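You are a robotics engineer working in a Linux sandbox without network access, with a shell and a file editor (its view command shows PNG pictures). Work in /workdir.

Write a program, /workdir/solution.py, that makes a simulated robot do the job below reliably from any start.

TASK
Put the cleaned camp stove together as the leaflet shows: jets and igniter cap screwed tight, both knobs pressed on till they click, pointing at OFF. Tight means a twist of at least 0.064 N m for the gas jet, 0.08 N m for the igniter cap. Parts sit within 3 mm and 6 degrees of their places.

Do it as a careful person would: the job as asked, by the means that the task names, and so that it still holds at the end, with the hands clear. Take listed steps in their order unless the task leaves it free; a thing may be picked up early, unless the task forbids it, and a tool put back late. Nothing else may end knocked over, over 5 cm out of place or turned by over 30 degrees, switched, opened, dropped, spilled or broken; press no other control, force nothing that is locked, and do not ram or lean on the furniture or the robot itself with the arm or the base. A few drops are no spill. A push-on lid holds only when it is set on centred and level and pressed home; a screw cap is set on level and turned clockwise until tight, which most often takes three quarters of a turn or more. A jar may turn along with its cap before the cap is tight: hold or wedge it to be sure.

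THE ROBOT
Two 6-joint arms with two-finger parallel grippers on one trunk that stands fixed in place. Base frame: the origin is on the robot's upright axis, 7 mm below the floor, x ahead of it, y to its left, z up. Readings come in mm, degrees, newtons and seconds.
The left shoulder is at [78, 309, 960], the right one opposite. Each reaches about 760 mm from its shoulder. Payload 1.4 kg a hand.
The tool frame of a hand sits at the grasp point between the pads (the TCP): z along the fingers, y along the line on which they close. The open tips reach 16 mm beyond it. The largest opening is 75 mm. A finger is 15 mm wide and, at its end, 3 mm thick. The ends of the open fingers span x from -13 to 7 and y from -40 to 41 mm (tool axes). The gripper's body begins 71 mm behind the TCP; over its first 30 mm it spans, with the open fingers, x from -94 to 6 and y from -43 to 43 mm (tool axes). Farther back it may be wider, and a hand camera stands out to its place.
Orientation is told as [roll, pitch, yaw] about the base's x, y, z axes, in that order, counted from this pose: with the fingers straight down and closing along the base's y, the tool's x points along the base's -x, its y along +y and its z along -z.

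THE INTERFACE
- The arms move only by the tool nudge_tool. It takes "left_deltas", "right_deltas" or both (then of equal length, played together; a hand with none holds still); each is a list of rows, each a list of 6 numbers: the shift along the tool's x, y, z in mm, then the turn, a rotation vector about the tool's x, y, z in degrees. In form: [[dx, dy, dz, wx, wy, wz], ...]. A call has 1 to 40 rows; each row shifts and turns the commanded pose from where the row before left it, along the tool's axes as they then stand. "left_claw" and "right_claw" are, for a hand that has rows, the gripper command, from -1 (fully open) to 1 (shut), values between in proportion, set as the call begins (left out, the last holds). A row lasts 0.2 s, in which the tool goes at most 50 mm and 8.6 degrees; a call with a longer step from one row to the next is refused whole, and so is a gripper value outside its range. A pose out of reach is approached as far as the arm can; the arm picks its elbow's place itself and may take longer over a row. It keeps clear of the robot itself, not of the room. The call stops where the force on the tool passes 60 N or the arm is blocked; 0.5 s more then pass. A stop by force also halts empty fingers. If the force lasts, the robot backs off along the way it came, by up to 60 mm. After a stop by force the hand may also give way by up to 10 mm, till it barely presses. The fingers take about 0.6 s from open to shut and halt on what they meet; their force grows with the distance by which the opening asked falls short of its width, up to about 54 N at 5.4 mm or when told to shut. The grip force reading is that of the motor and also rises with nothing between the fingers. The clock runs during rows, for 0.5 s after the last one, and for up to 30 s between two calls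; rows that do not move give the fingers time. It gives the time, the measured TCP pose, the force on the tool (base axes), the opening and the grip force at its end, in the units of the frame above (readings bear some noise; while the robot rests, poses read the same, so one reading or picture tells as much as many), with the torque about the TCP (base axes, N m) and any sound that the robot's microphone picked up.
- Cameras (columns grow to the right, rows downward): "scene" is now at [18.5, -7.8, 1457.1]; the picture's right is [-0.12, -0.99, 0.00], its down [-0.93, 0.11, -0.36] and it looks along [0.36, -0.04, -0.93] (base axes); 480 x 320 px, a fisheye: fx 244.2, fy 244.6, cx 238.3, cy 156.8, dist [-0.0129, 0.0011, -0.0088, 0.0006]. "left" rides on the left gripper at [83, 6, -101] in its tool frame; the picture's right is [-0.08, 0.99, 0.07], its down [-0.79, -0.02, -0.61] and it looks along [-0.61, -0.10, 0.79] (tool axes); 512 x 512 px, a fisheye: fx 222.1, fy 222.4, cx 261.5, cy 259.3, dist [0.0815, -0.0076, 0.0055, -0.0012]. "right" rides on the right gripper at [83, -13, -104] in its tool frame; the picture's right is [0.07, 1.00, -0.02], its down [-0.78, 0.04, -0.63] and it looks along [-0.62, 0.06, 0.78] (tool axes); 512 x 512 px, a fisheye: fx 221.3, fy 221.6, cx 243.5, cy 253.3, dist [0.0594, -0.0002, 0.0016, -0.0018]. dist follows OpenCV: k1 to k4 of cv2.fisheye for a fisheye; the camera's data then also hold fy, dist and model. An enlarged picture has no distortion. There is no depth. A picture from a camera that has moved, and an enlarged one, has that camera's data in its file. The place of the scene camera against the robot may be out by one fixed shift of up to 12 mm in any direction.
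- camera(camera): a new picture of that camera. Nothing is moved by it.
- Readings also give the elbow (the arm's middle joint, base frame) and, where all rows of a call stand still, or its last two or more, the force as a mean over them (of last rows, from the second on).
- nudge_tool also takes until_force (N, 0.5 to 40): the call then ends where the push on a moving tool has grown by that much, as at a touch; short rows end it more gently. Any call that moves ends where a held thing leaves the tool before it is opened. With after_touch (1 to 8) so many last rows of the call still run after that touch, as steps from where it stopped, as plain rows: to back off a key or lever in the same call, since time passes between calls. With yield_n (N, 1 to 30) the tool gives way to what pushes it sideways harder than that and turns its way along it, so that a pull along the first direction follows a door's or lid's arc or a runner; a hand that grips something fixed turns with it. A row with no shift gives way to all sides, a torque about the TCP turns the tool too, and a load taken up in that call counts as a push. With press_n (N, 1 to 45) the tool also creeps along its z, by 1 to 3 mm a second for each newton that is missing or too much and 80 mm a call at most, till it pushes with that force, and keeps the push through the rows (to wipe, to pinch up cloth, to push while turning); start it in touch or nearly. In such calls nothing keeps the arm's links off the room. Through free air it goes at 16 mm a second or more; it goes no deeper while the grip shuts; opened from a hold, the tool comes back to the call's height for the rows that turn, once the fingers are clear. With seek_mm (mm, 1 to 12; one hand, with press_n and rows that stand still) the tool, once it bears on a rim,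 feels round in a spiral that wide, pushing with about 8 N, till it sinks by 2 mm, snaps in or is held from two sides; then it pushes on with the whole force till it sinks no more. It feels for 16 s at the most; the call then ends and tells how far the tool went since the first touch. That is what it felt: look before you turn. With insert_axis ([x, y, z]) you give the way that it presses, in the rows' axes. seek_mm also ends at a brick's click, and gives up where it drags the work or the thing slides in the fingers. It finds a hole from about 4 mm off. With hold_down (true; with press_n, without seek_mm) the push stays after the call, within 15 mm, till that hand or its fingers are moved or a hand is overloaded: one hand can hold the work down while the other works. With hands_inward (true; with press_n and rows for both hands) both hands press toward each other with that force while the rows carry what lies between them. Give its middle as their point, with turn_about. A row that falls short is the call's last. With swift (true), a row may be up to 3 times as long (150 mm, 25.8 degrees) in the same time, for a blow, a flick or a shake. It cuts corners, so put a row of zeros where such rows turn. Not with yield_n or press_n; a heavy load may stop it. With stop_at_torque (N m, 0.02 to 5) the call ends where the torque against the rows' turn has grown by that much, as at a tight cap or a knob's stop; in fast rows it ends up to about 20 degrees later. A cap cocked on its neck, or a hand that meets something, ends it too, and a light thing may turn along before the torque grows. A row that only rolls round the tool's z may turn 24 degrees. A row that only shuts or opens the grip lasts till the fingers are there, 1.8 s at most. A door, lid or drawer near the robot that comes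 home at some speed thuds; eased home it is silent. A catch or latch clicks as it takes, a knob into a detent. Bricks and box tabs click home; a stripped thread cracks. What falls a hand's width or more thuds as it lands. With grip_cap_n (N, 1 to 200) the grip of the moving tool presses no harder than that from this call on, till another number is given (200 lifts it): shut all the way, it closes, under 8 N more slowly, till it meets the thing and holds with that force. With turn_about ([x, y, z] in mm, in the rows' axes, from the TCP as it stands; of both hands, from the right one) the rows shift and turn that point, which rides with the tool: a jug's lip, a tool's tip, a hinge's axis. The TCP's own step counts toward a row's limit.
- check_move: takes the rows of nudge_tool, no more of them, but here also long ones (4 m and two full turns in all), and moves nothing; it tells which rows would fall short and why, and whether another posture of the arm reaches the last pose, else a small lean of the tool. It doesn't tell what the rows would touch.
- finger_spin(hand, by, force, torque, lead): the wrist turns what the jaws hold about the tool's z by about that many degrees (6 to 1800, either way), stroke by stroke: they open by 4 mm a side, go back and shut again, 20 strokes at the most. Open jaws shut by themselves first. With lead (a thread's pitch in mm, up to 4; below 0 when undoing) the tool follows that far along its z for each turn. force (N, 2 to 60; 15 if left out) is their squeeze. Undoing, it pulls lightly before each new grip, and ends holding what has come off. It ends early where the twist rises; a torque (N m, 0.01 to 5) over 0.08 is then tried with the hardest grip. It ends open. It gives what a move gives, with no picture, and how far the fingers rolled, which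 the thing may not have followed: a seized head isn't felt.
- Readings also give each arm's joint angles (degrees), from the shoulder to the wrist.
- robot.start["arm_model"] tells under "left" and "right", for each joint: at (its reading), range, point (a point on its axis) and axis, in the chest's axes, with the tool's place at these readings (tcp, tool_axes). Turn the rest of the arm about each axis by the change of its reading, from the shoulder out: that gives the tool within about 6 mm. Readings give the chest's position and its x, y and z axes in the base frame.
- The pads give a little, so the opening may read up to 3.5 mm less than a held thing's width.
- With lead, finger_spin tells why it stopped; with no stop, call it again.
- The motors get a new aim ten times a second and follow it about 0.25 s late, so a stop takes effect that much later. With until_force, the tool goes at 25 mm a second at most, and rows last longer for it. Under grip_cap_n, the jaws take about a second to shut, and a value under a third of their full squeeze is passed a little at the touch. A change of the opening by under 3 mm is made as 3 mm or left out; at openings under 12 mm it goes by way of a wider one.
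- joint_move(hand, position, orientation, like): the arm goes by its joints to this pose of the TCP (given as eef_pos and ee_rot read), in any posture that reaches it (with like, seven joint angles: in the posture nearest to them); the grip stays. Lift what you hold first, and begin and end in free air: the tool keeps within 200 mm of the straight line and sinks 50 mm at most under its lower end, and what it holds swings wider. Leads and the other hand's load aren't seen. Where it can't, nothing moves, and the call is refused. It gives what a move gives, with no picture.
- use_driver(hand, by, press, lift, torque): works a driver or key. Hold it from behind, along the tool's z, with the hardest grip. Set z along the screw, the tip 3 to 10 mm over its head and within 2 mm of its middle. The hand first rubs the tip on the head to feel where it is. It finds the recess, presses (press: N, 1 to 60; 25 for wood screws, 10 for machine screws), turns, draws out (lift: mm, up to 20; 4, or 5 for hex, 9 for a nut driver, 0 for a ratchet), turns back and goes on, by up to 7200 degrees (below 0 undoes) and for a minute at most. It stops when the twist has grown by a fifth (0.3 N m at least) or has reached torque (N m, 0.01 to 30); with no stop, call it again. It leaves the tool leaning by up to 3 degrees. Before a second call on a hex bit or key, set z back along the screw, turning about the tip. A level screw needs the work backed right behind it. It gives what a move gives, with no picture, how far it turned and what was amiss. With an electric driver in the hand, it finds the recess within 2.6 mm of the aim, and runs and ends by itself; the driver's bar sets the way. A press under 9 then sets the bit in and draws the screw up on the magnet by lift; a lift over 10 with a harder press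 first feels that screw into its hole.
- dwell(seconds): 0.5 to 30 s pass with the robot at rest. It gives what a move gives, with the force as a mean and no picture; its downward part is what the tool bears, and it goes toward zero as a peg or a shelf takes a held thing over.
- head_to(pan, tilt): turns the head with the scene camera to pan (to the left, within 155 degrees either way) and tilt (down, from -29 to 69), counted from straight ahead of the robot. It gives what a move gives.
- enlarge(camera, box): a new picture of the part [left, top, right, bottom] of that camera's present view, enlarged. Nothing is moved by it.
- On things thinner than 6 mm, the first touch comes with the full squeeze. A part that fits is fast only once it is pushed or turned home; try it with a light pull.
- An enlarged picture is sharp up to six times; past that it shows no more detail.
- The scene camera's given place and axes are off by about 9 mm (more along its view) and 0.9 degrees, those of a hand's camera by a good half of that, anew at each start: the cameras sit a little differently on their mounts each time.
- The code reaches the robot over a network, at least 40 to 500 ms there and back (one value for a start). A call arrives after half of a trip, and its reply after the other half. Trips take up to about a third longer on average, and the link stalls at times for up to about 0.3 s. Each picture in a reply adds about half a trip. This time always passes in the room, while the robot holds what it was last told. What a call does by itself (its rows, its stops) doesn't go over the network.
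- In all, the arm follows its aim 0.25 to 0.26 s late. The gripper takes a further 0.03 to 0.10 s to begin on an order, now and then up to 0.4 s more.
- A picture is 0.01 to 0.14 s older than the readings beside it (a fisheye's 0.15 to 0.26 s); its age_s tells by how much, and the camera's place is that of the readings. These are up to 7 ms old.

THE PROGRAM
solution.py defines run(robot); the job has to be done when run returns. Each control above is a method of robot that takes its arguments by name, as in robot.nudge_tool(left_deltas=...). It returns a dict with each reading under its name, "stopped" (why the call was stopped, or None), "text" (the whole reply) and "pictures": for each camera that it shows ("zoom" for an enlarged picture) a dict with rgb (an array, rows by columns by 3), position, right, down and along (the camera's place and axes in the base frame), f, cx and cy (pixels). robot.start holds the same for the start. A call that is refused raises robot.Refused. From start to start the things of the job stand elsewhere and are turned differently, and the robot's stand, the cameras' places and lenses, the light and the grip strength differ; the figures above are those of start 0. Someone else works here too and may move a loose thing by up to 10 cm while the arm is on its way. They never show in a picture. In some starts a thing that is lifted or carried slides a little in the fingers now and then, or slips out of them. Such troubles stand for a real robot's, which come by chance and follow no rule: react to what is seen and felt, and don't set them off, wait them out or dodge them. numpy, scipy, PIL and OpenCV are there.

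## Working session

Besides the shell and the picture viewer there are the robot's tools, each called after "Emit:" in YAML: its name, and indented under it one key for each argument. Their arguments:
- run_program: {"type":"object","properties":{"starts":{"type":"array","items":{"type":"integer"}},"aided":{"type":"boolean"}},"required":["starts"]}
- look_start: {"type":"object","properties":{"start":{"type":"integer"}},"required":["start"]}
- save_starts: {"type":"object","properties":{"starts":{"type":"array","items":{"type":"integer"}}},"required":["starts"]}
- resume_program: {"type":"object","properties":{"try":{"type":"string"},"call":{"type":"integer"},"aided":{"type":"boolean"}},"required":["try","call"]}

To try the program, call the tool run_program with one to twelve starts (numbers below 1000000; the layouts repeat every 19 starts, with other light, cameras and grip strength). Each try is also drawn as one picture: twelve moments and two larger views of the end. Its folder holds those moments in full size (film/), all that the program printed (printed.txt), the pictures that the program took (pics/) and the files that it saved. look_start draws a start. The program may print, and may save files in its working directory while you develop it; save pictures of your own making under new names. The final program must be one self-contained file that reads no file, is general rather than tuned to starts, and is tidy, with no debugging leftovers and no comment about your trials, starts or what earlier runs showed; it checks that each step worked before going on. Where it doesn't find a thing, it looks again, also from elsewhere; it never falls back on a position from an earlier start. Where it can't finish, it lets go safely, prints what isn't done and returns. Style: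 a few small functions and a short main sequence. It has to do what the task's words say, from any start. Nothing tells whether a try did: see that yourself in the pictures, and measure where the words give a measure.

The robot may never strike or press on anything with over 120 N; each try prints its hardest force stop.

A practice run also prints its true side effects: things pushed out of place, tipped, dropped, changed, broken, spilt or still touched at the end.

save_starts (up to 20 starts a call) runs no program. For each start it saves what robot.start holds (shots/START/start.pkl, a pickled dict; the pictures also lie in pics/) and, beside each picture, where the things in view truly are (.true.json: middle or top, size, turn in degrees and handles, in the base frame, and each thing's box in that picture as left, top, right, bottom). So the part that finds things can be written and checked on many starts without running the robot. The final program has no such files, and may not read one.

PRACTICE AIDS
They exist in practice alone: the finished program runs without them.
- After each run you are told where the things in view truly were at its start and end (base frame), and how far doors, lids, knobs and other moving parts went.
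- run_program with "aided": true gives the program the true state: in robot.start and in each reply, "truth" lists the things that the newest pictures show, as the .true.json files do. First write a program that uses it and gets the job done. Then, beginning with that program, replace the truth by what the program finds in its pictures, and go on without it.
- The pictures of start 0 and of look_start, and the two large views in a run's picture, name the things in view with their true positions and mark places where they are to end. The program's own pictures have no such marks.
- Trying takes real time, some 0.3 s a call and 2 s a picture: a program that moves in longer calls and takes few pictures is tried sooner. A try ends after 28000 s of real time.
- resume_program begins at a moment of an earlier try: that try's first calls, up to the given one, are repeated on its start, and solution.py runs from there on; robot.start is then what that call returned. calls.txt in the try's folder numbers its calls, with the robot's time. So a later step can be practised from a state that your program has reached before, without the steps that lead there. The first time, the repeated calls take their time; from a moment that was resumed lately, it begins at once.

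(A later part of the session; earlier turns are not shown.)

```bash
cd /workdir && ls -la . src dev runs && cat src/a_geometry.py src/b_shapes.py
```

```text
.:
total 60
drwxr-xr-x  8 agent agent  4096 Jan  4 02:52 .
drwxr-xr-x 22 root  root   4096 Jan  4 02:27 ..
drwxr-xr-x  3 agent agent  4096 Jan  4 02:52 dev
drwxr-xr-x  2 agent agent  4096 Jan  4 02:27 pics
drwxr-xr-x 12 agent agent  4096 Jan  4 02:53 runs
drwxr-xr-x 21 agent agent  4096 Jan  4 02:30 shots
-rw-r--r--  1 agent agent 28067 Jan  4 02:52 solution.py
drwxr-xr-x  2 agent agent  4096 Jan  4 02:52 src
drwxr-xr-x  3 agent agent  4096 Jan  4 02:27 start0

dev:
total 84
drwxr-xr-x 3 agent agent  4096 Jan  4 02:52 .
drwxr-xr-x 8 agent agent  4096 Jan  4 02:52 ..
drwxr-xr-x 2 agent agent  4096 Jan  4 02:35 __pycache__
-rw-r--r-- 1 agent agent  2077 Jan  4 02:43 ba.py
-rw-r--r-- 1 agent agent   347 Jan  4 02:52 build.py
-rw-r--r-- 1 agent agent  5685 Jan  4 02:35 lib0.py
-rw-r--r-- 1 agent agent   717 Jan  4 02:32 mont.py
-rw-r--r-- 1 agent agent  2605 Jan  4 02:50 parts0.py
-rw-r--r-- 1 agent agent 27454 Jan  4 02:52 sol.py
-rw-r--r-- 1 agent agent 10219 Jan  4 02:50 vis0.py
-rw-r--r-- 1 agent agent   611 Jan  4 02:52 x_scene.py

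runs:
total 48
drwxr-xr-x 12 agent agent 4096 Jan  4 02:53 .
drwxr-xr-x  8 agent agent 4096 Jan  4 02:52 ..
drwxr-xr-x  3 agent agent 4096 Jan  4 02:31 002_start1
drwxr-xr-x  4 agent agent 4096 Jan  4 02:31 003_start0
drwxr-xr-x  4 agent agent 4096 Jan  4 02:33 004_start19
drwxr-xr-x  4 agent agent 4096 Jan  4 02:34 005_start19
drwxr-xr-x  4 agent agent 4096 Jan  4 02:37 006_start11
drwxr-xr-x  4 agent agent 4096 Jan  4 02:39 007_start5
drwxr-xr-x  4 agent agent 4096 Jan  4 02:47 008_start30
drwxr-xr-x  4 agent agent 4096 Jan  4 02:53 009_start2
drwxr-xr-x  4 agent agent 4096 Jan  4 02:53 009_start4
drwxr-xr-x  4 agent agent 4096 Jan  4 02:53 009_start7

src:
total 48
drwxr-xr-x 2 agent agent 4096 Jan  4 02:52 .
drwxr-xr-x 8 agent agent 4096 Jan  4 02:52 ..
-rw-r--r-- 1 agent agent 2153 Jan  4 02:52 a_geometry.py
-rw-r--r-- 1 agent agent 8416 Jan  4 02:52 b_shapes.py
-rw-r--r-- 1 agent agent 8327 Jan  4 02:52 c_vision.py
-rw-r--r-- 1 agent agent 7827 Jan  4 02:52 d_arm.py
-rw-r--r-- 1 agent agent  723 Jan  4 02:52 e_survey.py
"""Put the camp stove together in the order of its leaflet.

The scene camera finds the stove and the parts. Each hand camera then fits
known outlines to its pictures, first to calibrate the soft arm against the
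stove, then to guide each part into its place. Lengths are in mm, angles in
degrees, and a pose is a 4 x 4 matrix in the base frame.
"""
from dataclasses import dataclass
from itertools import product

import cv2
import numpy as np
from scipy.optimize import least_squares
from scipy.spatial import ConvexHull
from scipy.spatial.transform import Rotation

RANDOM = np.random.default_rng(0)
norm = np.linalg.norm


class Trouble(Exception):
    """A step did not work."""


# ---------------------------------------------------------------- geometry

FINGERS_DOWN = np.diag([-1.0, 1.0, -1.0, 1.0])


def unit(v):
    return v / np.maximum(norm(v, axis=-1, keepdims=True), 1e-12)


def wrap(angle, period=360):
    return (angle + period / 2) % period - period / 2


def shift(x=0, y=0, z=0):
    pose = np.eye(4)
    pose[:3, 3] = x, y, z
    return pose


def twist(six):
    """The pose, or poses, for a shift followed by a rotation vector."""
    six = np.array(six, float)
    pose = np.zeros(six.shape[:-1] + (4, 4))
    pose[..., :3, :3] = Rotation.from_rotvec(six[..., 3:], degrees=True).as_matrix()
    pose[..., :3, 3] = six[..., :3]
    pose[..., 3, 3] = 1
    return pose


def untwist(pose):
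    return np.r_[pose[:3, 3], Rotation.from_matrix(pose[:3, :3]).as_rotvec(degrees=True)]


def spin(yaw):
    return twist([0, 0, 0, 0, 0, yaw])


def inv(pose):
    return np.linalg.inv(pose)


def apply(pose, points):
    return np.asarray(points) @ pose[:3, :3].T + pose[:3, 3]


def at(pose):
    return pose[:3, 3]


def about(point, motion):
    """The motion carried out about a point instead of the origin."""
    return shift(*point) @ motion @ shift(*-point)


def bearing(v):
    return np.degrees(np.arctan2(v[1], v[0]))


def yaw_of(pose):
    return bearing(pose[:, 0])


def tilt_of(pose):
    return np.degrees(np.arccos(np.clip(pose[2, 2], -1, 1)))


def levelled(pose):
    return shift(*at(pose)) @ spin(yaw_of(pose))
# ------------------------------------------------------------------ shapes

# Weights on log RGB that give more on a thing than beside it.
BLACK, WHITE = (-0.7, -0.7, -0.7), (0.7, 0.7, 0.7)
BRASS, STEEL = (2.0, 2.0, -4.0), (-2.5, -2.5, 5.0)
RED, GREEN = (2.5, -2.5, 0.0), (-4.0, 5.0, -1.0)


class Shape:
    """A rigid thing as a camera sees it: edges to look for, solids that hide them.

    An edge sample is a point, a direction and a radius. With a radius the edge
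    is round, and its outline lies that far beside the point.
    """

    def __init__(self, tint, pitch=2.0):
        self.tint, self.pitch = np.float32(tint), pitch
        self.edges = np.zeros((0, 7))
        self.solids = []

    def _add(self, points, direction, radius=0):
        for side in {radius, -radius}:
            rows = np.c_[points, np.broadcast_to(direction, points.shape), np.full(len(points), side)]
            self.edges = np.r_[self.edges, rows]

    def _spaced(self, length, least):
        count = max(least, int(length / self.pitch))
        return (np.arange(count) + 0.5) / count

    def line(self, a, b, radius=0):
        step = np.subtract(b, a)
        self._add(a + np.outer(self._spaced(norm(step), 2), step), unit(step), radius)

    def loop(self, corners, radius=0):
        for a, b in zip(corners, np.roll(corners, -1, axis=0)):
            self.line(a, b, radius)

    def solid(self, corners, section=None):
        planes = np.unique(ConvexHull(corners).equations.round(5), axis=0)
        self.solids.append((planes, section))

    def prism(self, low, high):
        """A convex body between two loops of corners."""
        self.loop(low)
        self.loop(high)
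        for a, b in zip(low, high):
            self.line(a, b)
        self.solid(np.r_[low, high])
        return self

    def block(self, low, high, radius=0, yaw=0):
        """A box between two corners, with edges rounded by the radius."""
        (x0, y0, z0), (x1, y1, z1) = np.add(low, radius), np.subtract(high, radius)
        low, high = (apply(spin(yaw), [(x0, y0, z), (x1, y0, z), (x1, y1, z), (x0, y1, z)]) for z in (z0, z1))
        self.loop(low, radius)
        self.loop(high, radius)
        for a, b in zip(low, high):
            self.line(a, b, radius)
        ball = radius * unit(np.array(list(product((-1, 0, 1), repeat=3))))
        self.solid((np.r_[low, high][:, None] + ball).reshape(-1, 3))
        return self

    def turned(self, profile, x=0, y=0):
        """An upright body of revolution with a section of (radius, height) corners."""
        for r, z in profile:
            if r:
                a = 2 * np.pi * self._spaced(2 * np.pi * r, 10)
                self._add(np.c_[x + r * np.cos(a), y + r * np.sin(a), z + 0 * a], np.c_[-np.sin(a), np.cos(a), 0 * a])
        for (r0, z0), (r1, z1) in zip(profile, profile[1:]):
            if r0 == r1 and z1 > z0:
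                self.line((x, y, z0), (x, y, z1), r0)
        (_, z0), (r, z1) = np.min(profile, axis=0), np.max(profile, axis=0)
        section = np.zeros((int(20 * (z1 - z0)) + 2, int(30 * r)), np.uint8)
        cv2.fillPoly(section, [np.int32(np.round(20 * np.subtract(profile, (0, z0))))], 1)
        section = cv2.erode(section, np.ones((5, 5))) > 0
        self.solid(list(product((x - r, x + r), (y - r, y + r), (z0, z1))), (section, (x, y, z0)))
        return self

    def hides(self, points, eye, behind=0.0):
        """Which lines of sight meet a solid, from so far behind their point on."""
        length, way = norm(eye - points, axis=1), unit(eye - points)
        hidden = np.zeros(len(points), bool)
        for planes, section in self.solids:
            rate = way @ planes[:, :3].T + 1e-9
            cross = -(points @ planes[:, :3].T + planes[:, 3] + 0.1) / rate
            enter = np.maximum(np.where(rate < 0, cross, -np.inf).max(axis=1), -behind)
            leave = np.minimum(np.where(rate > 0, cross, np.inf).min(axis=1), length)
            met = np.flatnonzero(enter < leave)
            if section:
                table, foot = section
                steps = np.linspace(enter[met], leave[met], 24)
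                x, y, z = (20 * (points[met] - foot + steps[..., None] * way[met])).T
                met = met[table[z.astype(int), np.hypot(x, y).astype(int)].any(axis=1)]
            hidden[met] = True
        return hidden

    def outline(self, eye):
        """Points and directions of the edges that can be seen from the eye."""
        points, ways, radii = self.edges[:, :3], self.edges[:, 3:6], self.edges[:, 6]
        points = points + radii[:, None] * unit(np.cross(ways, points - eye))
        seen = ~self.hides(points, eye, 2.0 * (radii != 0))
        return points[seen], ways[seen]

    def skin(self):
        """Points on the surface, to keep clear of."""
        points, ways, radii = self.edges[:, :3], self.edges[:, 3:6], self.edges[:, 6:]
        return np.unique(np.concatenate([points + radii * np.cross(ways, axis) for axis in np.eye(3)]), axis=0)

    def distance(self, points):
        """How far the nearest of the points stays outside the solids."""
        return min((points @ planes[:, :3].T + planes[:, 3]).max(axis=1).min() for planes, _ in self.solids)


# The stove's frame lies on its steel plate between the burners: x to the large burner, y to the back.
BURNER_X, PANEL_Y, PEG = 82.0, -106.0, 54.2
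TABLE_Z, TRAY_Z = -50.0, -45.3
BURNERS = {  # x, radius of the parts, of the well's bore and of the head's bore, offset of the electrode
    "small": (-BURNER_X, 23.5, 17.5, 12.6, 22.5),
    "large": (BURNER_X, 29.0, 21.5, 16.6, 26.3),
}


def pin(radius, height, chamfer):
    return [(0, 0), (radius, 0), (radius, height - chamfer), (radius - chamfer, height), (0, height)]


def stove_shape():
    stove = Shape(GREEN, 4.0).block((-165, -134.8, -44.5), (165, 72.2, -0.4), 4.0)
    stove.loop([(-158, -72.9, 0), (158, -72.9, 0), (158, 69.2, 0), (-158, 69.2, 0)])
    stove.pitch = 2.5
    for x, _, well, _, electrode in BURNERS.values():
        stove.turned([(well + 3.85, 0), (well + 3.85, 8.1), (well + 1.5, 8.1), (well, 6.6), (well, 0)], x)
        stove.turned([(0, 0), (5.9, 0), (5.9, 4.2), (2.9, 4.2), (2.9, 10.1), (2, 11), (0, 11)], x)
        stove.turned(pin(2.5, 26, 1.7), x + electrode, electrode)
        stove.turned(pin(3, 11.7, 1), x, PANEL_Y)
        for dx, dy in product((-PEG, PEG), repeat=2):
            stove.turned(pin(4, 9.1, 2.5), x + dx, dy)
    return stove.turned(pin(9, 8.9, 1), 0, PANEL_Y)


def head_shape(radius, well, bore, electrode):
    spigot = well - 0.5
    head = Shape(STEEL).turned(
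        [(bore, 0), (spigot, 0), (spigot, 8), (radius, 8), (radius, 21), (bore + 1.5, 21), (bore, 19.5)])
    return head.turned([(3.8, 12.5), (9, 12.5), (9, 18), (3.8, 18)], electrode, electrode)


def ring_shape(radius, bore):
    spigot = bore - 0.5
    return Shape(BRASS).turned([(8.2, 0), (spigot, 0), (spigot, 6.3), (radius, 6.3), (radius, 16),
                                (13.2, 16), (13.2, 20.5), (11.7, 22), (8.2, 22)])


def cap_shape(radius):
    return Shape(BLACK).turned([(0, 0), (radius, 0), (radius, 12), (0, 15.5)])


def support_shape():
    support = Shape(BLACK, 3.0)
    for yaw in range(0, 360, 90):
        support.block((59.3, -65, 0), (65, 65, 8), yaw=yaw)
        support.block((56.5, -2.5, 8), (65, 2.5, 41), yaw=yaw)
        support.block((33.6, -2.5, 40), (65, 2.5, 54), yaw=yaw)
    return support


ARROW = np.array([(-4, 2, 27), (4, 2, 27), (0, 15, 27)])


def knob_shape():
    knob = Shape(BLACK, 1.5).turned(pin(17, 13, 2)).block((-6, -16, 9), (6, 16, 27), 2.3)
    knob.pitch = 0.7
    knob.loop(ARROW)
    return knob


def finger_shape(opening):
    """Both fingers in the tool's frame."""
    fingers = Shape(BLACK, 1.5)
    for side in (-1, 1):
        loops = []
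        for z, thickness in ((16, 2.6), (-12, 7.1), (-56, 24.6)):
            front, back, y = 7 + 0.023 * (16 - z), -6.9 - 0.7 * (16 - z), opening / 2 + 0.4
            loops.append([(front, side * y, z), (front, side * (y + thickness), z),
                          (back, side * (y + thickness), z), (back, side * y, z)])
        fingers.prism(*loops[:2]).prism(*loops[1:])
    fingers.solid(list(product((-94, 14), (-65, 65), (-130, -56))))
    return fingers


STOVE = stove_shape()
PANEL = Shape(GREEN, 5.0).block((-164, -134, -1), (164, -73, 0))
TRAY = Shape(BRASS, 6.0).block((-175, -125, 13), (175, 125, 14))
```

```bash
cd /workdir && cat src/c_vision.py src/d_arm.py src/e_survey.py dev/build.py dev/x_scene.py
```

```text
# ------------------------------------------------------------------ vision

class View:
    """A picture with its lens, its camera's pose and the things that block its sight."""

    def __init__(self, picture, pose, blockers=()):
        self.pose, self.blockers = pose, list(blockers)
        self.focal = np.float32([picture["f"], picture.get("fy", picture["f"])])
        self.centre = np.float32([picture["cx"], picture["cy"]])
        self.fisheye = picture.get("model") == "fisheye"
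        self.warp = np.float32([*picture["dist"][::-1], 1]) if self.fisheye else None
        self.rgb = cv2.GaussianBlur(np.float32(picture["rgb"]), (0, 0), 0.6 if self.fisheye else 0.9)

    def lens(self, local):
        """The pixels of points in the camera's frame."""
        if not self.fisheye:
            return local[..., :2] / np.maximum(local[..., 2:], 1) * self.focal + self.centre
        off_axis = np.hypot(local[..., :1], local[..., 1:2]) + 1e-6
        angle = np.arctan2(off_axis, local[..., 2:])
        angle = np.where(angle < 1.08, angle * np.polyval(self.warp, angle ** 2), 9)
        return local[..., :2] / off_axis * angle * self.focal + self.centre

    def project(self, points):
        return self.lens(apply(inv(self.pose), points))

    def covers(self, pixels):
        rows, columns = self.rgb.shape[:2]
        u, v = pixels[..., 0], pixels[..., 1]
        return (u > 3) & (v > 3) & (u < columns - 4) & (v < rows - 4)

    def blocked(self, points):
        hidden = np.zeros(len(points), bool)
        for shape, pose in self.blockers:
            hidden |= shape.hides(apply(inv(pose), points), apply(inv(pose), at(self.pose)))
        return hidden


def camera_pose(picture):
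    pose = shift(*picture["position"])
    pose[:3, :3] = Rotation.from_matrix(np.c_[picture["right"], picture["down"], picture["along"]]).as_matrix()
    return pose


def lookup(image, pixels):
    return cv2.remap(image, np.float32(pixels), None, cv2.INTER_LINEAR, borderMode=cv2.BORDER_REPLICATE)


def contrast(view, shape, poses, margin):
    """For each pose, how well the picture shows the shape's tint inside its outline and not outside (-1 to 1)."""
    eye = apply(inv(poses[len(poses) // 2]), at(view.pose))
    points, ways = shape.outline(eye)
    aside = margin * unit(np.cross(ways, points - eye))
    inward = shape.hides(points + aside, eye, np.inf).astype(int) - shape.hides(points - aside, eye, np.inf)
    rim = np.flatnonzero(inward)
    rim = rim[::1 + len(rim) // 120]
    points, aside = points[rim], aside[rim] * inward[rim, None]
    free = ~view.blocked(apply(poses[len(poses) // 2], points))
    probes = np.float32(np.r_[(points + aside)[free], (points - aside)[free]])
    if free.sum() < 6:
        return np.zeros(len(poses))
    tint = np.log(view.rgb + 12) @ shape.tint
    scores = []
    for batch in np.array_split(np.float32(inv(view.pose) @ poses), 1 + len(poses) // 2000):
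        pixels = view.lens(probes @ batch[:, :3, :3].transpose(0, 2, 1) + batch[:, None, :3, 3])
        inside, outside = np.split(np.where(view.covers(pixels), lookup(tint, pixels), np.nan), 2, axis=1)
        scores.append(np.nan_to_num(np.tanh(inside - outside)).mean(axis=1))
    return np.concatenate(scores)


def sweep(view, shape, pose, reach, step, yaws=(0,), margin=None, count=1):
    """The likeliest poses of a shape within reach of a pose, on the level, as (score, pose)."""
    line = np.arange(-(reach // step), reach // step + 1) * step
    moves = np.array([(x, y, 0) for x in line for y in line])
    found = []
    for yaw in yaws:
        poses = np.tile(about(at(pose), spin(yaw)) @ pose, (len(moves), 1, 1))
        poses[:, :3, 3] += moves
        scores = contrast(view, shape, poses, margin or step)
        for _ in range(count):
            best = scores.argmax()
            found.append((scores[best], poses[best].copy()))
            scores[norm(moves - moves[best], axis=1) < 20] = -1
    kept = []
    for score, pose in sorted(found, key=lambda item: -item[0]):
        if all(norm(at(pose) - at(other)) >= 20 for _, other in kept):
            kept.append((score, pose))
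    return kept[:count]


def hunt(view, shape, pose, spread, pivot, margins):
    """A random search round a pose that narrows with each of the margins."""
    poses = pose[None]
    for level, margin in enumerate(margins):
        steps = RANDOM.normal(size=(4000 if level == 0 else 1200, 6)) * spread * 0.5 ** (level + (level > 0))
        steps[len(steps) // 2] = 0
        poses = about(pivot, twist(steps)) @ poses[RANDOM.integers(len(poses), size=len(steps))]
        poses = poses[np.argsort(-contrast(view, shape, poses, margin))[:20]]
    return poses[0]


class Trace:
    """The picture's edges near a shape's outline, found along the outline's normals."""

    def __init__(self, view, shape, pose, blur):
        points, ways = shape.outline(apply(inv(pose), at(view.pose)))
        world, ways = apply(pose, points), ways @ pose[:3, :3].T
        aside = 0.6 * unit(np.cross(ways, world - at(view.pose)))
        seen = view.covers(view.project(world))
        seen[seen] = ~(view.blocked((world + aside)[seen]) | view.blocked((world - aside)[seen]))
        self.view, self.points, world = view, points[seen], world[seen]
        if not seen.any():
            return
        self.pixels = view.project(world)
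        self.normals = unit(view.project(world + 0.05 * ways[seen]) - self.pixels)[:, ::-1] * (1, -1)
        per_mm = view.focal[0] / np.median(norm(world - at(view.pose), axis=1))
        self.blur = max(blur * per_mm, 0.7 if view.fisheye else 1.0)
        self.offsets, self.strengths = self._peaks(int(3 * self.blur) + 3)

    def _peaks(self, reach):
        steps = np.arange(-reach, reach + 1)
        line = self.pixels[:, None] + steps[:, None] * self.normals[:, None]
        along = 1.2 * self.normals[:, None, ::-1] * (1, -1)
        colour = sum(lookup(self.view.rgb, line + k * along) for k in (-1, 0, 1)) / 3
        slope = norm(colour[:, 2:] - colour[:, :-2], axis=2)
        a, b, c = slope[:, :-2], slope[:, 1:-1], slope[:, 2:]
        strength = np.maximum((b > a) * (b >= c) * b / (colour[:, 2:-2].mean(axis=2) + 20) - 0.06, 0)
        offsets = steps[2:-2] + np.clip((a - c) / np.minimum(2 * (a - 2 * b + c), -1e-6), -0.5, 0.5)
        return offsets, strength / (strength + 0.3)

    def match(self, pose, pivot):
        """Each point's way to its edge in blur widths, the trust in it, and its rate with the pose."""
        world = apply(pose, self.points)
        pixels = self.view.project(world)
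        gaps = (self.offsets - ((pixels - self.pixels) * self.normals).sum(axis=1, keepdims=True)) / self.blur
        shares = self.strengths * np.exp(-gaps ** 2 / 2)
        total = shares.sum(axis=1) + 1e-9
        rate = np.stack([((self.view.project(world + 0.01 * axis) - pixels) * self.normals).sum(axis=1)
                         for axis in np.eye(3)], axis=1) / (0.01 * self.blur)
        rate[norm(rate, axis=1) > 1e3] = 0
        return (shares * gaps).sum(axis=1) / total, total / (total + 0.15), \
            np.c_[rate, np.radians(np.cross(world - pivot, rate))]


def fit(views, shape, pose, spread, blurs, pivot=None, start=None):
    """Settle a shape on the pictures' edges. Gives its pose and the share of its outline that was found.

    The pose is expected within the spread (shift, then turn about the pivot); blurs are the search widths in mm.
    """
    pivot = at(pose) if pivot is None else pivot
    stiffness = np.diag(4 / np.square(spread, dtype=float))
    change = np.zeros(6) if start is None else untwist(about(-pivot, start @ inv(pose)))
    for blur in blurs:
        traces = [Trace(view, shape, about(pivot, twist(change)) @ pose, blur) for view in views]
        traces = [trace for trace in traces if len(trace.points)]
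        if not traces:
            return pose, 0.0
        for _ in range(5):
            matches = [trace.match(about(pivot, twist(change)) @ pose, pivot + change[:3]) for trace in traces]
            gap, trust, rate = map(np.concatenate, zip(*matches))
            weighted = rate.T * trust
            change += 1.3 * np.linalg.solve(weighted @ rate + stiffness, weighted @ gap - stiffness @ change)
    return about(pivot, twist(change)) @ pose, trust.sum() / (len(trust) + 5)
# --------------------------------------------------------------------- arm

JOINTS = [0, 1, 3, 4, 5, 6]
STRAIGHT_ELBOW = 14.0


class Camera:
    """Takes pictures; a subclass tells where the camera truly is and what blocks its sight."""

    def __init__(self, robot, name):
        self.robot, self.name = robot, name
        self.picture = robot.start["pictures"][name]

    def wide_view(self):
        self.picture = self.robot.camera(camera=self.name)["pictures"][self.name]
        return self.view(self.picture)

    def close_view(self, point, radius):
        """An enlarged picture of what lies within the radius of a point."""
        wide = View(self.picture, self.eye())
        rows, columns = wide.rgb.shape[:2]
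        half = np.clip(wide.focal[0] * radius / norm(point - at(wide.pose)), 36, 150)
        u, v = np.clip(wide.project(point), half, (columns - half, rows - half))
        box = [int(edge) for edge in (u - half, v - half, u + half, v + half)]
        return self.view(self.robot.enlarge(camera=self.name, box=box)["pictures"]["zoom"])


class Head(Camera):
    """The scene camera."""

    def __init__(self, robot):
        super().__init__(robot, "scene")
        self.correction = np.eye(4)

    def eye(self):
        return self.correction @ camera_pose(self.picture)

    def view(self, picture):
        return View(picture, self.correction @ camera_pose(picture))

    def face(self, pan, tilt):
        self.robot.head_to(pan=pan, tilt=tilt)
        return self.wide_view()


class Arm(Camera):
    """An arm with its hand camera. Joint angles are true ones: the readings plus the offsets."""

    def __init__(self, robot, name):
        super().__init__(robot, name)
        self.reply = robot.start
        model = robot.start["arm_model"][name]
        chest = shift(*robot.start["chest position"])
        self.zero = np.array(model["at"])[JOINTS]
        self.low, self.high = np.array(model["range"])[JOINTS].T
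        self.low[2] = STRAIGHT_ELBOW + 4
        self.pivots = apply(chest, model["point"])[JOINTS]
        self.axes = unit(np.array(model["axis"])[JOINTS])
        self.rest = chest @ shift(*model["tcp"])
        self.rest[:3, :3] = Rotation.from_matrix(np.transpose(model["tool_axes"])).as_matrix()
        self.offsets = np.zeros(6)
        self.read = self.sent = self.zero
        self.told_mount = self.mount = inv(self.told_pose()) @ camera_pose(self.picture)

    def reading(self, name):
        return np.array(self.reply[f"{self.name}_{name}"])

    def told_pose(self):
        turn = Rotation.from_euler("xyz", self.reading("ee_rot"), degrees=True).as_rotvec(degrees=True)
        return twist([*self.reading("eef_pos"), *turn]) @ FINGERS_DOWN

    def chain(self, angles):
        """The tool's pose and its rates of shift and turn with each joint, per radian."""
        pose, pivots, axes = np.eye(4), [], []
        for pivot, axis, angle in zip(self.pivots, self.axes, np.radians(angles - self.zero)):
            pivots.append(apply(pose, pivot))
            axes.append(pose[:3, :3] @ axis)
            link = np.eye(4)
            link[:3, :3] = cv2.Rodrigues(axis * angle)[0]
            link[:3, 3] = pivot - link[:3, :3] @ pivot
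            pose = pose @ link
        pose = pose @ self.rest
        return pose, np.c_[np.cross(axes, at(pose) - pivots), axes].T

    def forward(self, angles):
        return self.chain(angles)[0]

    def solve(self, goal, angles=(0, 40, 80, 50, 90, 0), margin=1.0):
        """The joint angles that come nearest to a pose, and by how much they miss it."""
        angles = np.array(angles, float)
        for _ in range(25):
            pose, rates = self.chain(angles)
            rates[3:] *= 200
            miss = np.r_[at(goal) - at(pose), 200 * cv2.Rodrigues(goal[:3, :3] @ pose[:3, :3].T)[0].ravel()]
            step = np.degrees(np.linalg.solve(rates.T @ rates + 30 * np.eye(6), rates.T @ miss))
            step *= 20 / max(20, np.abs(step).max())
            before = angles
            angles = np.clip(angles + step, self.low + self.offsets + margin, self.high + self.offsets - margin)
            if np.abs(angles - before).max() < 0.003:
                break
        return angles, norm(miss)

    def note(self, told):
        self.read = self.solve(told, self.reading("joint angles")[JOINTS], margin=-20)[0]

    @property
    def angles(self):
        return self.read + self.offsets

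    @property
    def aim(self):
        return self.sent + self.offsets

    @property
    def pose(self):
        return self.forward(self.angles)

    @property
    def opening(self):
        return float(self.reading("opening"))

    def eye(self):
        return self.pose @ self.mount

    def view(self, picture):
        self.note(camera_pose(picture) @ inv(self.told_mount))
        return View(picture, self.eye(), [(finger_shape(self.opening), self.pose)])

    def follow(self, path, rest=0, opening=None, **options):
        """Go through joint angles, one row each, and rest for some rows. Gives why it stopped, if it did."""
        rows = []
        for angles in path:
            rows += self._rows(self.sent, angles - self.offsets)
            self.sent = angles - self.offsets
        rows += [[0.0] * 6] * rest
        if opening is not None:
            options[f"{self.name}_claw"] = float(np.clip(1 - opening / 37.5, -1, 1))
        for first in range(0, len(rows), 40):
            self.reply = self.robot.nudge_tool(**{f"{self.name}_deltas": rows[first:first + 40]}, **options)
            self.note(self.told_pose())
            if self.reply["stopped"] or "short" in self.reply["text"]:
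                reason = self.reply["stopped"] or "out of reach"
                self.halt()
                return reason
        return None

    def _rows(self, start, end):
        row = untwist(inv(self.forward(start)) @ self.forward(end))
        if norm(row[:3]) < 49 and norm(row[3:]) < 8.5:
            return [row.tolist()]
        return self._rows(start, (start + end) / 2) + self._rows((start + end) / 2, end)

    def halt(self):
        """Command the arm to where it is, so that its command is known again."""
        self.sent = self.read
        self.reply = self.robot.joint_move(hand=self.name, position=self.reading("eef_pos").tolist(),
                                           orientation=self.reading("ee_rot").tolist(),
                                           like=self.reading("joint angles").tolist())
        self.note(self.told_pose())

    def route(self, goals, step=40.0, turn=8.0, angles=None):
        """Joint angles along straight lines through poses, a step of so many mm or degrees apart."""
        angles = self.aim if angles is None else angles
        path, pose = [], self.forward(angles)
        for goal in goals:
            motion = untwist(about(-at(pose), goal @ inv(pose)))
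            count = int(max(norm(motion[:3]) / step, norm(motion[3:]) / turn)) + 1
            for share in np.arange(1, count + 1) / count:
                angles = self.solve(about(at(pose), twist(share * motion)) @ pose, angles)[0]
                path.append(angles)
            pose = goal
        return path

    def move(self, *goals, step=40.0, turn=8.0, **options):
        return self.follow(self.route(goals, step, turn), **options)

    def heading(self, point):
        return bearing(point - self.pivots[0])

    def span(self, point):
        return norm((point - self.pivots[0])[:2])


def hand_pose(point, yaw, lean):
    """The tool's pose with the lowest edge of its fingertips at a point, leaning away from its camera."""
    turn = spin(yaw) @ twist([0, 0, 0, 0, -lean, 0]) @ FINGERS_DOWN
    middle, lowest = apply(turn, (0.3 + lean / 11, 0, 16)), apply(turn, (7, 0, 16))
    return shift(*(point - np.r_[middle[:2], lowest[2]])) @ turn
# ------------------------------------------------------ finding the stove

LEVEL = 0.05
BENCH = np.array([560.0, 0.0, 800.0])


def find_stove(head):
    """The stove's pose by the scene camera, from its green control panel."""
    view = head.close_view(BENCH, 420)
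    middle = shift(0, -PANEL_Y)
    _, panel = sweep(view, PANEL, shift(*BENCH) @ middle, 330, 12, range(0, 180, 6))[0]
    _, panel = sweep(view, PANEL, panel, 16, 3, range(-6, 7))[0]
    view = head.close_view(apply(panel, (0, PANEL_Y, 0)), 250)
    fits = [fit([view], STOVE, pose, (20, 20, 15, 0.5, 0.5, 4), (12, 8, 5, 3, 2, 1))
            for pose in (panel, panel @ inv(middle) @ spin(180) @ middle)]
    return max(fits, key=lambda item: item[1])
import glob,sys
def source(): return '\n\n'.join(open(f).read() for f in sorted(glob.glob('/workdir/src/*.py')))
if __name__=='__main__':
    s=source(); open('/workdir/dev/sol.py','w').write(s)
    for f in sys.argv[1:]: s+='\n\n'+open(f'/workdir/dev/{f}.py').read()
    open('/workdir/solution.py','w').write(s); compile(s,'solution.py','exec')
import pickle
def run(robot):
    arms=[Arm(robot,n) for n in('left','right')]
    for a,s in zip(arms,(1,-1)):
        if abs(at(a.pose)[1])<380: a.move(hand_pose(np.array([250,s*480,990]),0,0))
    head=Head(robot); head.face(0,52); P=[]
    head.view=lambda p:P.append(p)
    head.close_view(BENCH,420)
    truth=robot.camera(camera='scene')['truth']
    st=np.array([t for t in truth if t['name']=='camp stove'][0]['centre'])
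    head.close_view(st,250)
    for s in(1,-1): head.close_view(np.array([560,st[1]+s*310,760]),260)
    pickle.dump(dict(P=P,truth=truth,wide=head.picture),open('scene.pkl','wb'))
```

```bash
cd /workdir; cat dev/mont.py; cat dev/ba.py; cat dev/lib0.py
```

```text
import sys, cv2, numpy as np
def mont(ims, cols, size=None):
    h=max(i.shape[0] for i in ims); w=max(i.shape[1] for i in ims)
    if size: h=w=size
    rows=(len(ims)+cols-1)//cols
    out=np.zeros((rows*h,cols*w,3),np.uint8)
    for k,i in enumerate(ims):
        if i.ndim==2: i=np.dstack([i]*3)
        if size:
            s=size/max(i.shape[:2]); i=cv2.resize(i,None,fx=s,fy=s,interpolation=cv2.INTER_AREA if s<1 else cv2.INTER_CUBIC)[:size,:size]
        out[k//cols*h:k//cols*h+i.shape[0],k%cols*w:k%cols*w+i.shape[1]]=i
    return out
if __name__=='__main__':
    out,cols,size=sys.argv[1],int(sys.argv[2]),int(sys.argv[3])
    cv2.imwrite(out,mont([cv2.imread(f) for f in sys.argv[4:]],cols,size or None))
from vis0 import *
def bundle(build,p,views,sigs,fixed=(),lens=False,damp=1.,Mkey='M',verbose=True,poseprior=None,zonly=(),zs=None):
    p=dict(p); keys=[k for k in p if k not in fixed]; n=len(keys)
    groups=sorted({(v['run'],v['h']) for v in views}); N=n+(3*len(groups) if lens else 0)
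    for sig in sigs:
        sh=build(p); E=sh.edges(); Es=[build({**p,k:p[k]+0.02}).edges() for k in keys]
        Hs=np.eye(N)*damp; gs=np.zeros(N); keep=[]; tot=0;cnt=0
        for v in views:
            M=v[Mkey]; eye=inv(M)[:3,3]; H=np.zeros((6+N,6+N)); g=np.zeros(6+N)
            for c in v['cams']:
                sg=sig if c.dist is not None else max(sig*1.5,(sig-0.5)*c.f/222)
                if zs and c.dist is None: sg=zs
                k,uv,nrm,off,w=measure(c,sh,M,3*sg,E,extra=v.get('extra'))
                if not len(k): continue
                P=outline(E[k],eye)
                Jm=[((c.projc(ap(M@tw(e*.01),P))-uv)*nrm).sum(1)/.01 for e in np.eye(6)]+[((c.projc(ap(M,outline(e[k],eye)))-uv)*nrm).sum(1)/.02 for e in Es]
                Jm=np.c_[np.stack(Jm,1),np.zeros((len(k),N-n))]
                if c.dist is not None: Jm[:,[6+i for i,kk in enumerate(keys) if kk in zonly]]=0
                if lens and c.dist is not None:
                    j=6+n+3*groups.index((v['run'],v['h'])); Jm[:,j:j+2]=nrm; Jm[:,j+2]=((uv-c.c)*nrm).sum(1)/c.f
                t,ww=assign(np.zeros(len(k)),off,w,sg); tot+=ww.sum(); cnt+=len(k); ww=ww/(sg**2 if c.dist is not None else min(sg,.5)**2 if zs else sg**2)
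                H+=Jm.T@(Jm*ww[:,None]); g+=Jm.T@(ww*t)
            A=np.linalg.inv(H[:6,:6]+(1e-3*np.eye(6) if poseprior is None else np.diag(poseprior))); B=H[:6,6:]
            Hs+=H[6:,6:]-B.T@A@B; gs+=g[6:]-B.T@A@g[:6]; keep.append((A,B,g[:6]))
        dp=np.linalg.solve(Hs,gs)
        for v,(A,B,g) in zip(views,keep): v[Mkey]=v[Mkey]@tw(1.4*A@(g-B@dp))
        for k,d in zip(keys,dp): p[k]+=1.4*d
        if lens: print(groups,dp[n:].reshape(-1,3)); return p
    if verbose: print(round(tot/cnt,3),{k:round(float(v),2) for k,v in p.items()})
    return p
import numpy as np, cv2, pickle, time, json, glob
from scipy.spatial.transform import Rotation as Rot
from scipy.optimize import least_squares
np.set_printoptions(precision=2,suppress=True,linewidth=180)
DOWN=np.diag([-1.,1,-1])
def rv(v): return Rot.from_rotvec(np.asarray(v,float),degrees=True).as_matrix()
def vr(R): return Rot.from_matrix(R).as_rotvec(degrees=True)
def T(R=np.eye(3),p=(0,0,0)):
    M=np.eye(4); M[:3,:3]=R; M[:3,3]=p; return M
def inv(M): return T(M[:3,:3].T,-M[:3,:3].T@M[:3,3])
def ap(M,p): return np.asarray(p,float)@M[:3,:3].T+M[:3,3]
def tw(x): return T(rv(x[3:6]),x[:3])
def wt(M): return np.r_[M[:3,3],vr(M[:3,:3])]
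def rpy(a): return Rot.from_euler('xyz',a,degrees=True).as_matrix()@DOWN
def to_rpy(R): return Rot.from_matrix(R@DOWN).as_euler('xyz',degrees=True)
def hand_pose(p,yaw,lean,roll=0): return T(rpy([roll,-lean,yaw]),p)
def read_pose(r,h): return T(rpy(r[h+'_ee_rot']),r[h+'_eef_pos'])
J=[0,1,3,4,5,6]
class Kin:
    def __init__(s,start,h):
        m=start['arm_model'][h]
        C=T(np.array(start['chest axes']).T,start['chest position'])
        s.at=np.array(m['at'])[J]; s.range=np.array(m['range'])[J]
        s.pt=ap(C,np.array(m['point'])[J]); s.ax=np.array(m['axis'])[J]@C[:3,:3].T
        s.ax/=np.linalg.norm(s.ax,axis=1)[:,None]
        s.M=C@T(Rot.from_matrix(np.array(m['tool_axes']).T).as_matrix(),m['tcp'])
    def chain(s,q):
        M=np.eye(4); pts=[];axs=[]
        for a,p,d in zip(s.ax,s.pt,np.asarray(q)-s.at):
            pts.append(ap(M,p)); axs.append(M[:3,:3]@a)
            R=cv2.Rodrigues(a*np.radians(d))[0]; M=M@T(R,p-R@p)
        return M@s.M,np.array(pts),np.array(axs)
    def fk(s,q): return s.chain(q)[0]
    def ik(s,G,q0=None,margin=0):
        q=np.array([0,40,80,50,90,0.]) if q0 is None else np.array(q0,float)
        lo=s.range[:,0]+margin; hi=s.range[:,1]-margin; lo[2]=max(lo[2],14+margin)
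        for i in range(60):
            M,pts,axs=s.chain(q)
            e=np.r_[G[:3,3]-M[:3,3],200*cv2.Rodrigues(G[:3,:3]@M[:3,:3].T)[0].ravel()]
            if np.abs(e).max()<0.01: break
            Jm=np.c_[np.cross(axs,M[:3,3]-pts),200*axs].T
            dq=np.degrees(np.linalg.solve(Jm.T@Jm+30*np.eye(6),Jm.T@e))
            q=np.clip(q+dq*min(1,20/np.abs(dq).max()),lo,hi)
        return q,np.linalg.norm(e)
class Cam:
    def __init__(s,d):
        s.d=d; s.rgb=d.get('rgb'); s.f=d['f']; s.fy=d.get('fy',d['f']); s.c=np.array([d['cx'],d['cy']])
        s.dist=np.array(d['dist']) if d.get('model')=='fisheye' else None
        s.T=T(Rot.from_matrix(np.array([d['right'],d['down'],d['along']]).T).as_matrix(),d['position'])
    def projc(s,P):
        P=np.asarray(P,float)
        if s.dist is None: return P[...,:2]/P[...,2:]*[s.f,s.fy]+s.c
        r=np.maximum(np.hypot(P[...,0],P[...,1]),1e-9); th=np.arctan2(r,P[...,2]); k=s.dist; t2=th*th
        return P[...,:2]*(th*(1+t2*(k[0]+t2*(k[1]+t2*(k[2]+t2*k[3]))))/r)[...,None]*[s.f,s.fy]+s.c
    def proj(s,P,Tc=None): return s.projc(ap(inv(s.T if Tc is None else Tc),P))
    def rayc(s,uv):
        x=(np.asarray(uv,float)-s.c)/[s.f,s.fy]
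        if s.dist is None:
            d=np.concatenate([x,np.ones(x.shape[:-1]+(1,))],-1); return d/np.linalg.norm(d,axis=-1,keepdims=True)
        r=np.maximum(np.linalg.norm(x,axis=-1),1e-9); th=r.copy(); k=s.dist
        for i in range(20):
            t2=th*th; th=r/(1+t2*(k[0]+t2*(k[1]+t2*(k[2]+t2*k[3]))))
        return np.concatenate([x*(np.sin(th)/r)[...,None],np.cos(th)[...,None]],-1)
    def hit(s,uv,z,Tc=None):
        Tc=s.T if Tc is None else Tc
        d=s.rayc(uv)@Tc[:3,:3].T
        return Tc[:3,3]+d*((z-Tc[2,3])/d[...,2])[...,None]
class Dev:
    def __init__(s,robot):
        s.robot=robot; s.r=robot.start; s.log=[]; s.n=0
        s.kin={h:Kin(robot.start,h) for h in('left','right')}
        s.cmd={h:read_pose(robot.start,h) for h in('left','right')}
        s.truth={}
    def q(s,h): return np.array(s.r[h+'_joint angles'])[J]
    def pose(s,h): return read_pose(s.r,h)
    def rows(s,h,goals,step=45,turn=8):
        rows=[]; C=s.cmd[h]
        for G in goals:
            w=vr(C[:3,:3].T@G[:3,:3]); d=G[:3,3]-C[:3,3]
            n=max(1,int(np.ceil(max(np.linalg.norm(d)/step,np.linalg.norm(w)/turn)))); P=C
            for i in range(1,n+1):
                N=T(C[:3,:3]@rv(w*i/n),C[:3,3]+d*i/n); rows.append([float(x) for x in wt(inv(P)@N)]); P=N
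            C=G
        return rows
    def move(s,h,*goals,step=45,turn=8,claw=None,wait=0,**kw):
        rows=s.rows(h,goals,step,turn)+[[0]*6]*wait
        if claw is not None: kw[h+'_claw']=float(claw)
        for i in range(0,len(rows),40):
            s.r=s.robot.nudge_tool(**{h+'_deltas':rows[i:i+40]},**kw)
        if goals: s.cmd[h]=goals[-1]
        return s.r
    def pic(s,cam,box=None,tag=''):
        r=s.robot.camera(camera=cam) if box is None else s.robot.enlarge(camera=cam,box=[int(round(b)) for b in box])
        d=r['pictures'][cam if box is None else 'zoom']
        s.log.append(dict(cam=cam,box=box,tag=tag,d=d,r={k:v for k,v in s.r.items() if k not in('pictures','text')},truth=r.get('truth'),cmd=dict(s.cmd)))
        s.last=r
        return Cam(d)
    def save(s):
        pickle.dump(dict(start={k:v for k,v in s.robot.start.items()},log=s.log),open('log.pkl','wb'))
    def show(s,tag,h):
        r=s.r
        print(tag,'t',r['time_s'],np.array(r[h+'_eef_pos']),np.array(r[h+'_ee_rot']),'F',np.array(r[h+'_force']),'M',np.array(r[h+'_moment']),'op',r[h+'_opening'],r[h+'_finger_force'],r['stopped'] or '')
def load(run): return pickle.load(open(glob.glob(f'/workdir/runs/{run:03d}_*/log.pkl')[0],'rb'))
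def wr(f,rgb): cv2.imwrite(f,np.ascontiguousarray(rgb[...,::-1]) if rgb.ndim==3 else rgb)
```

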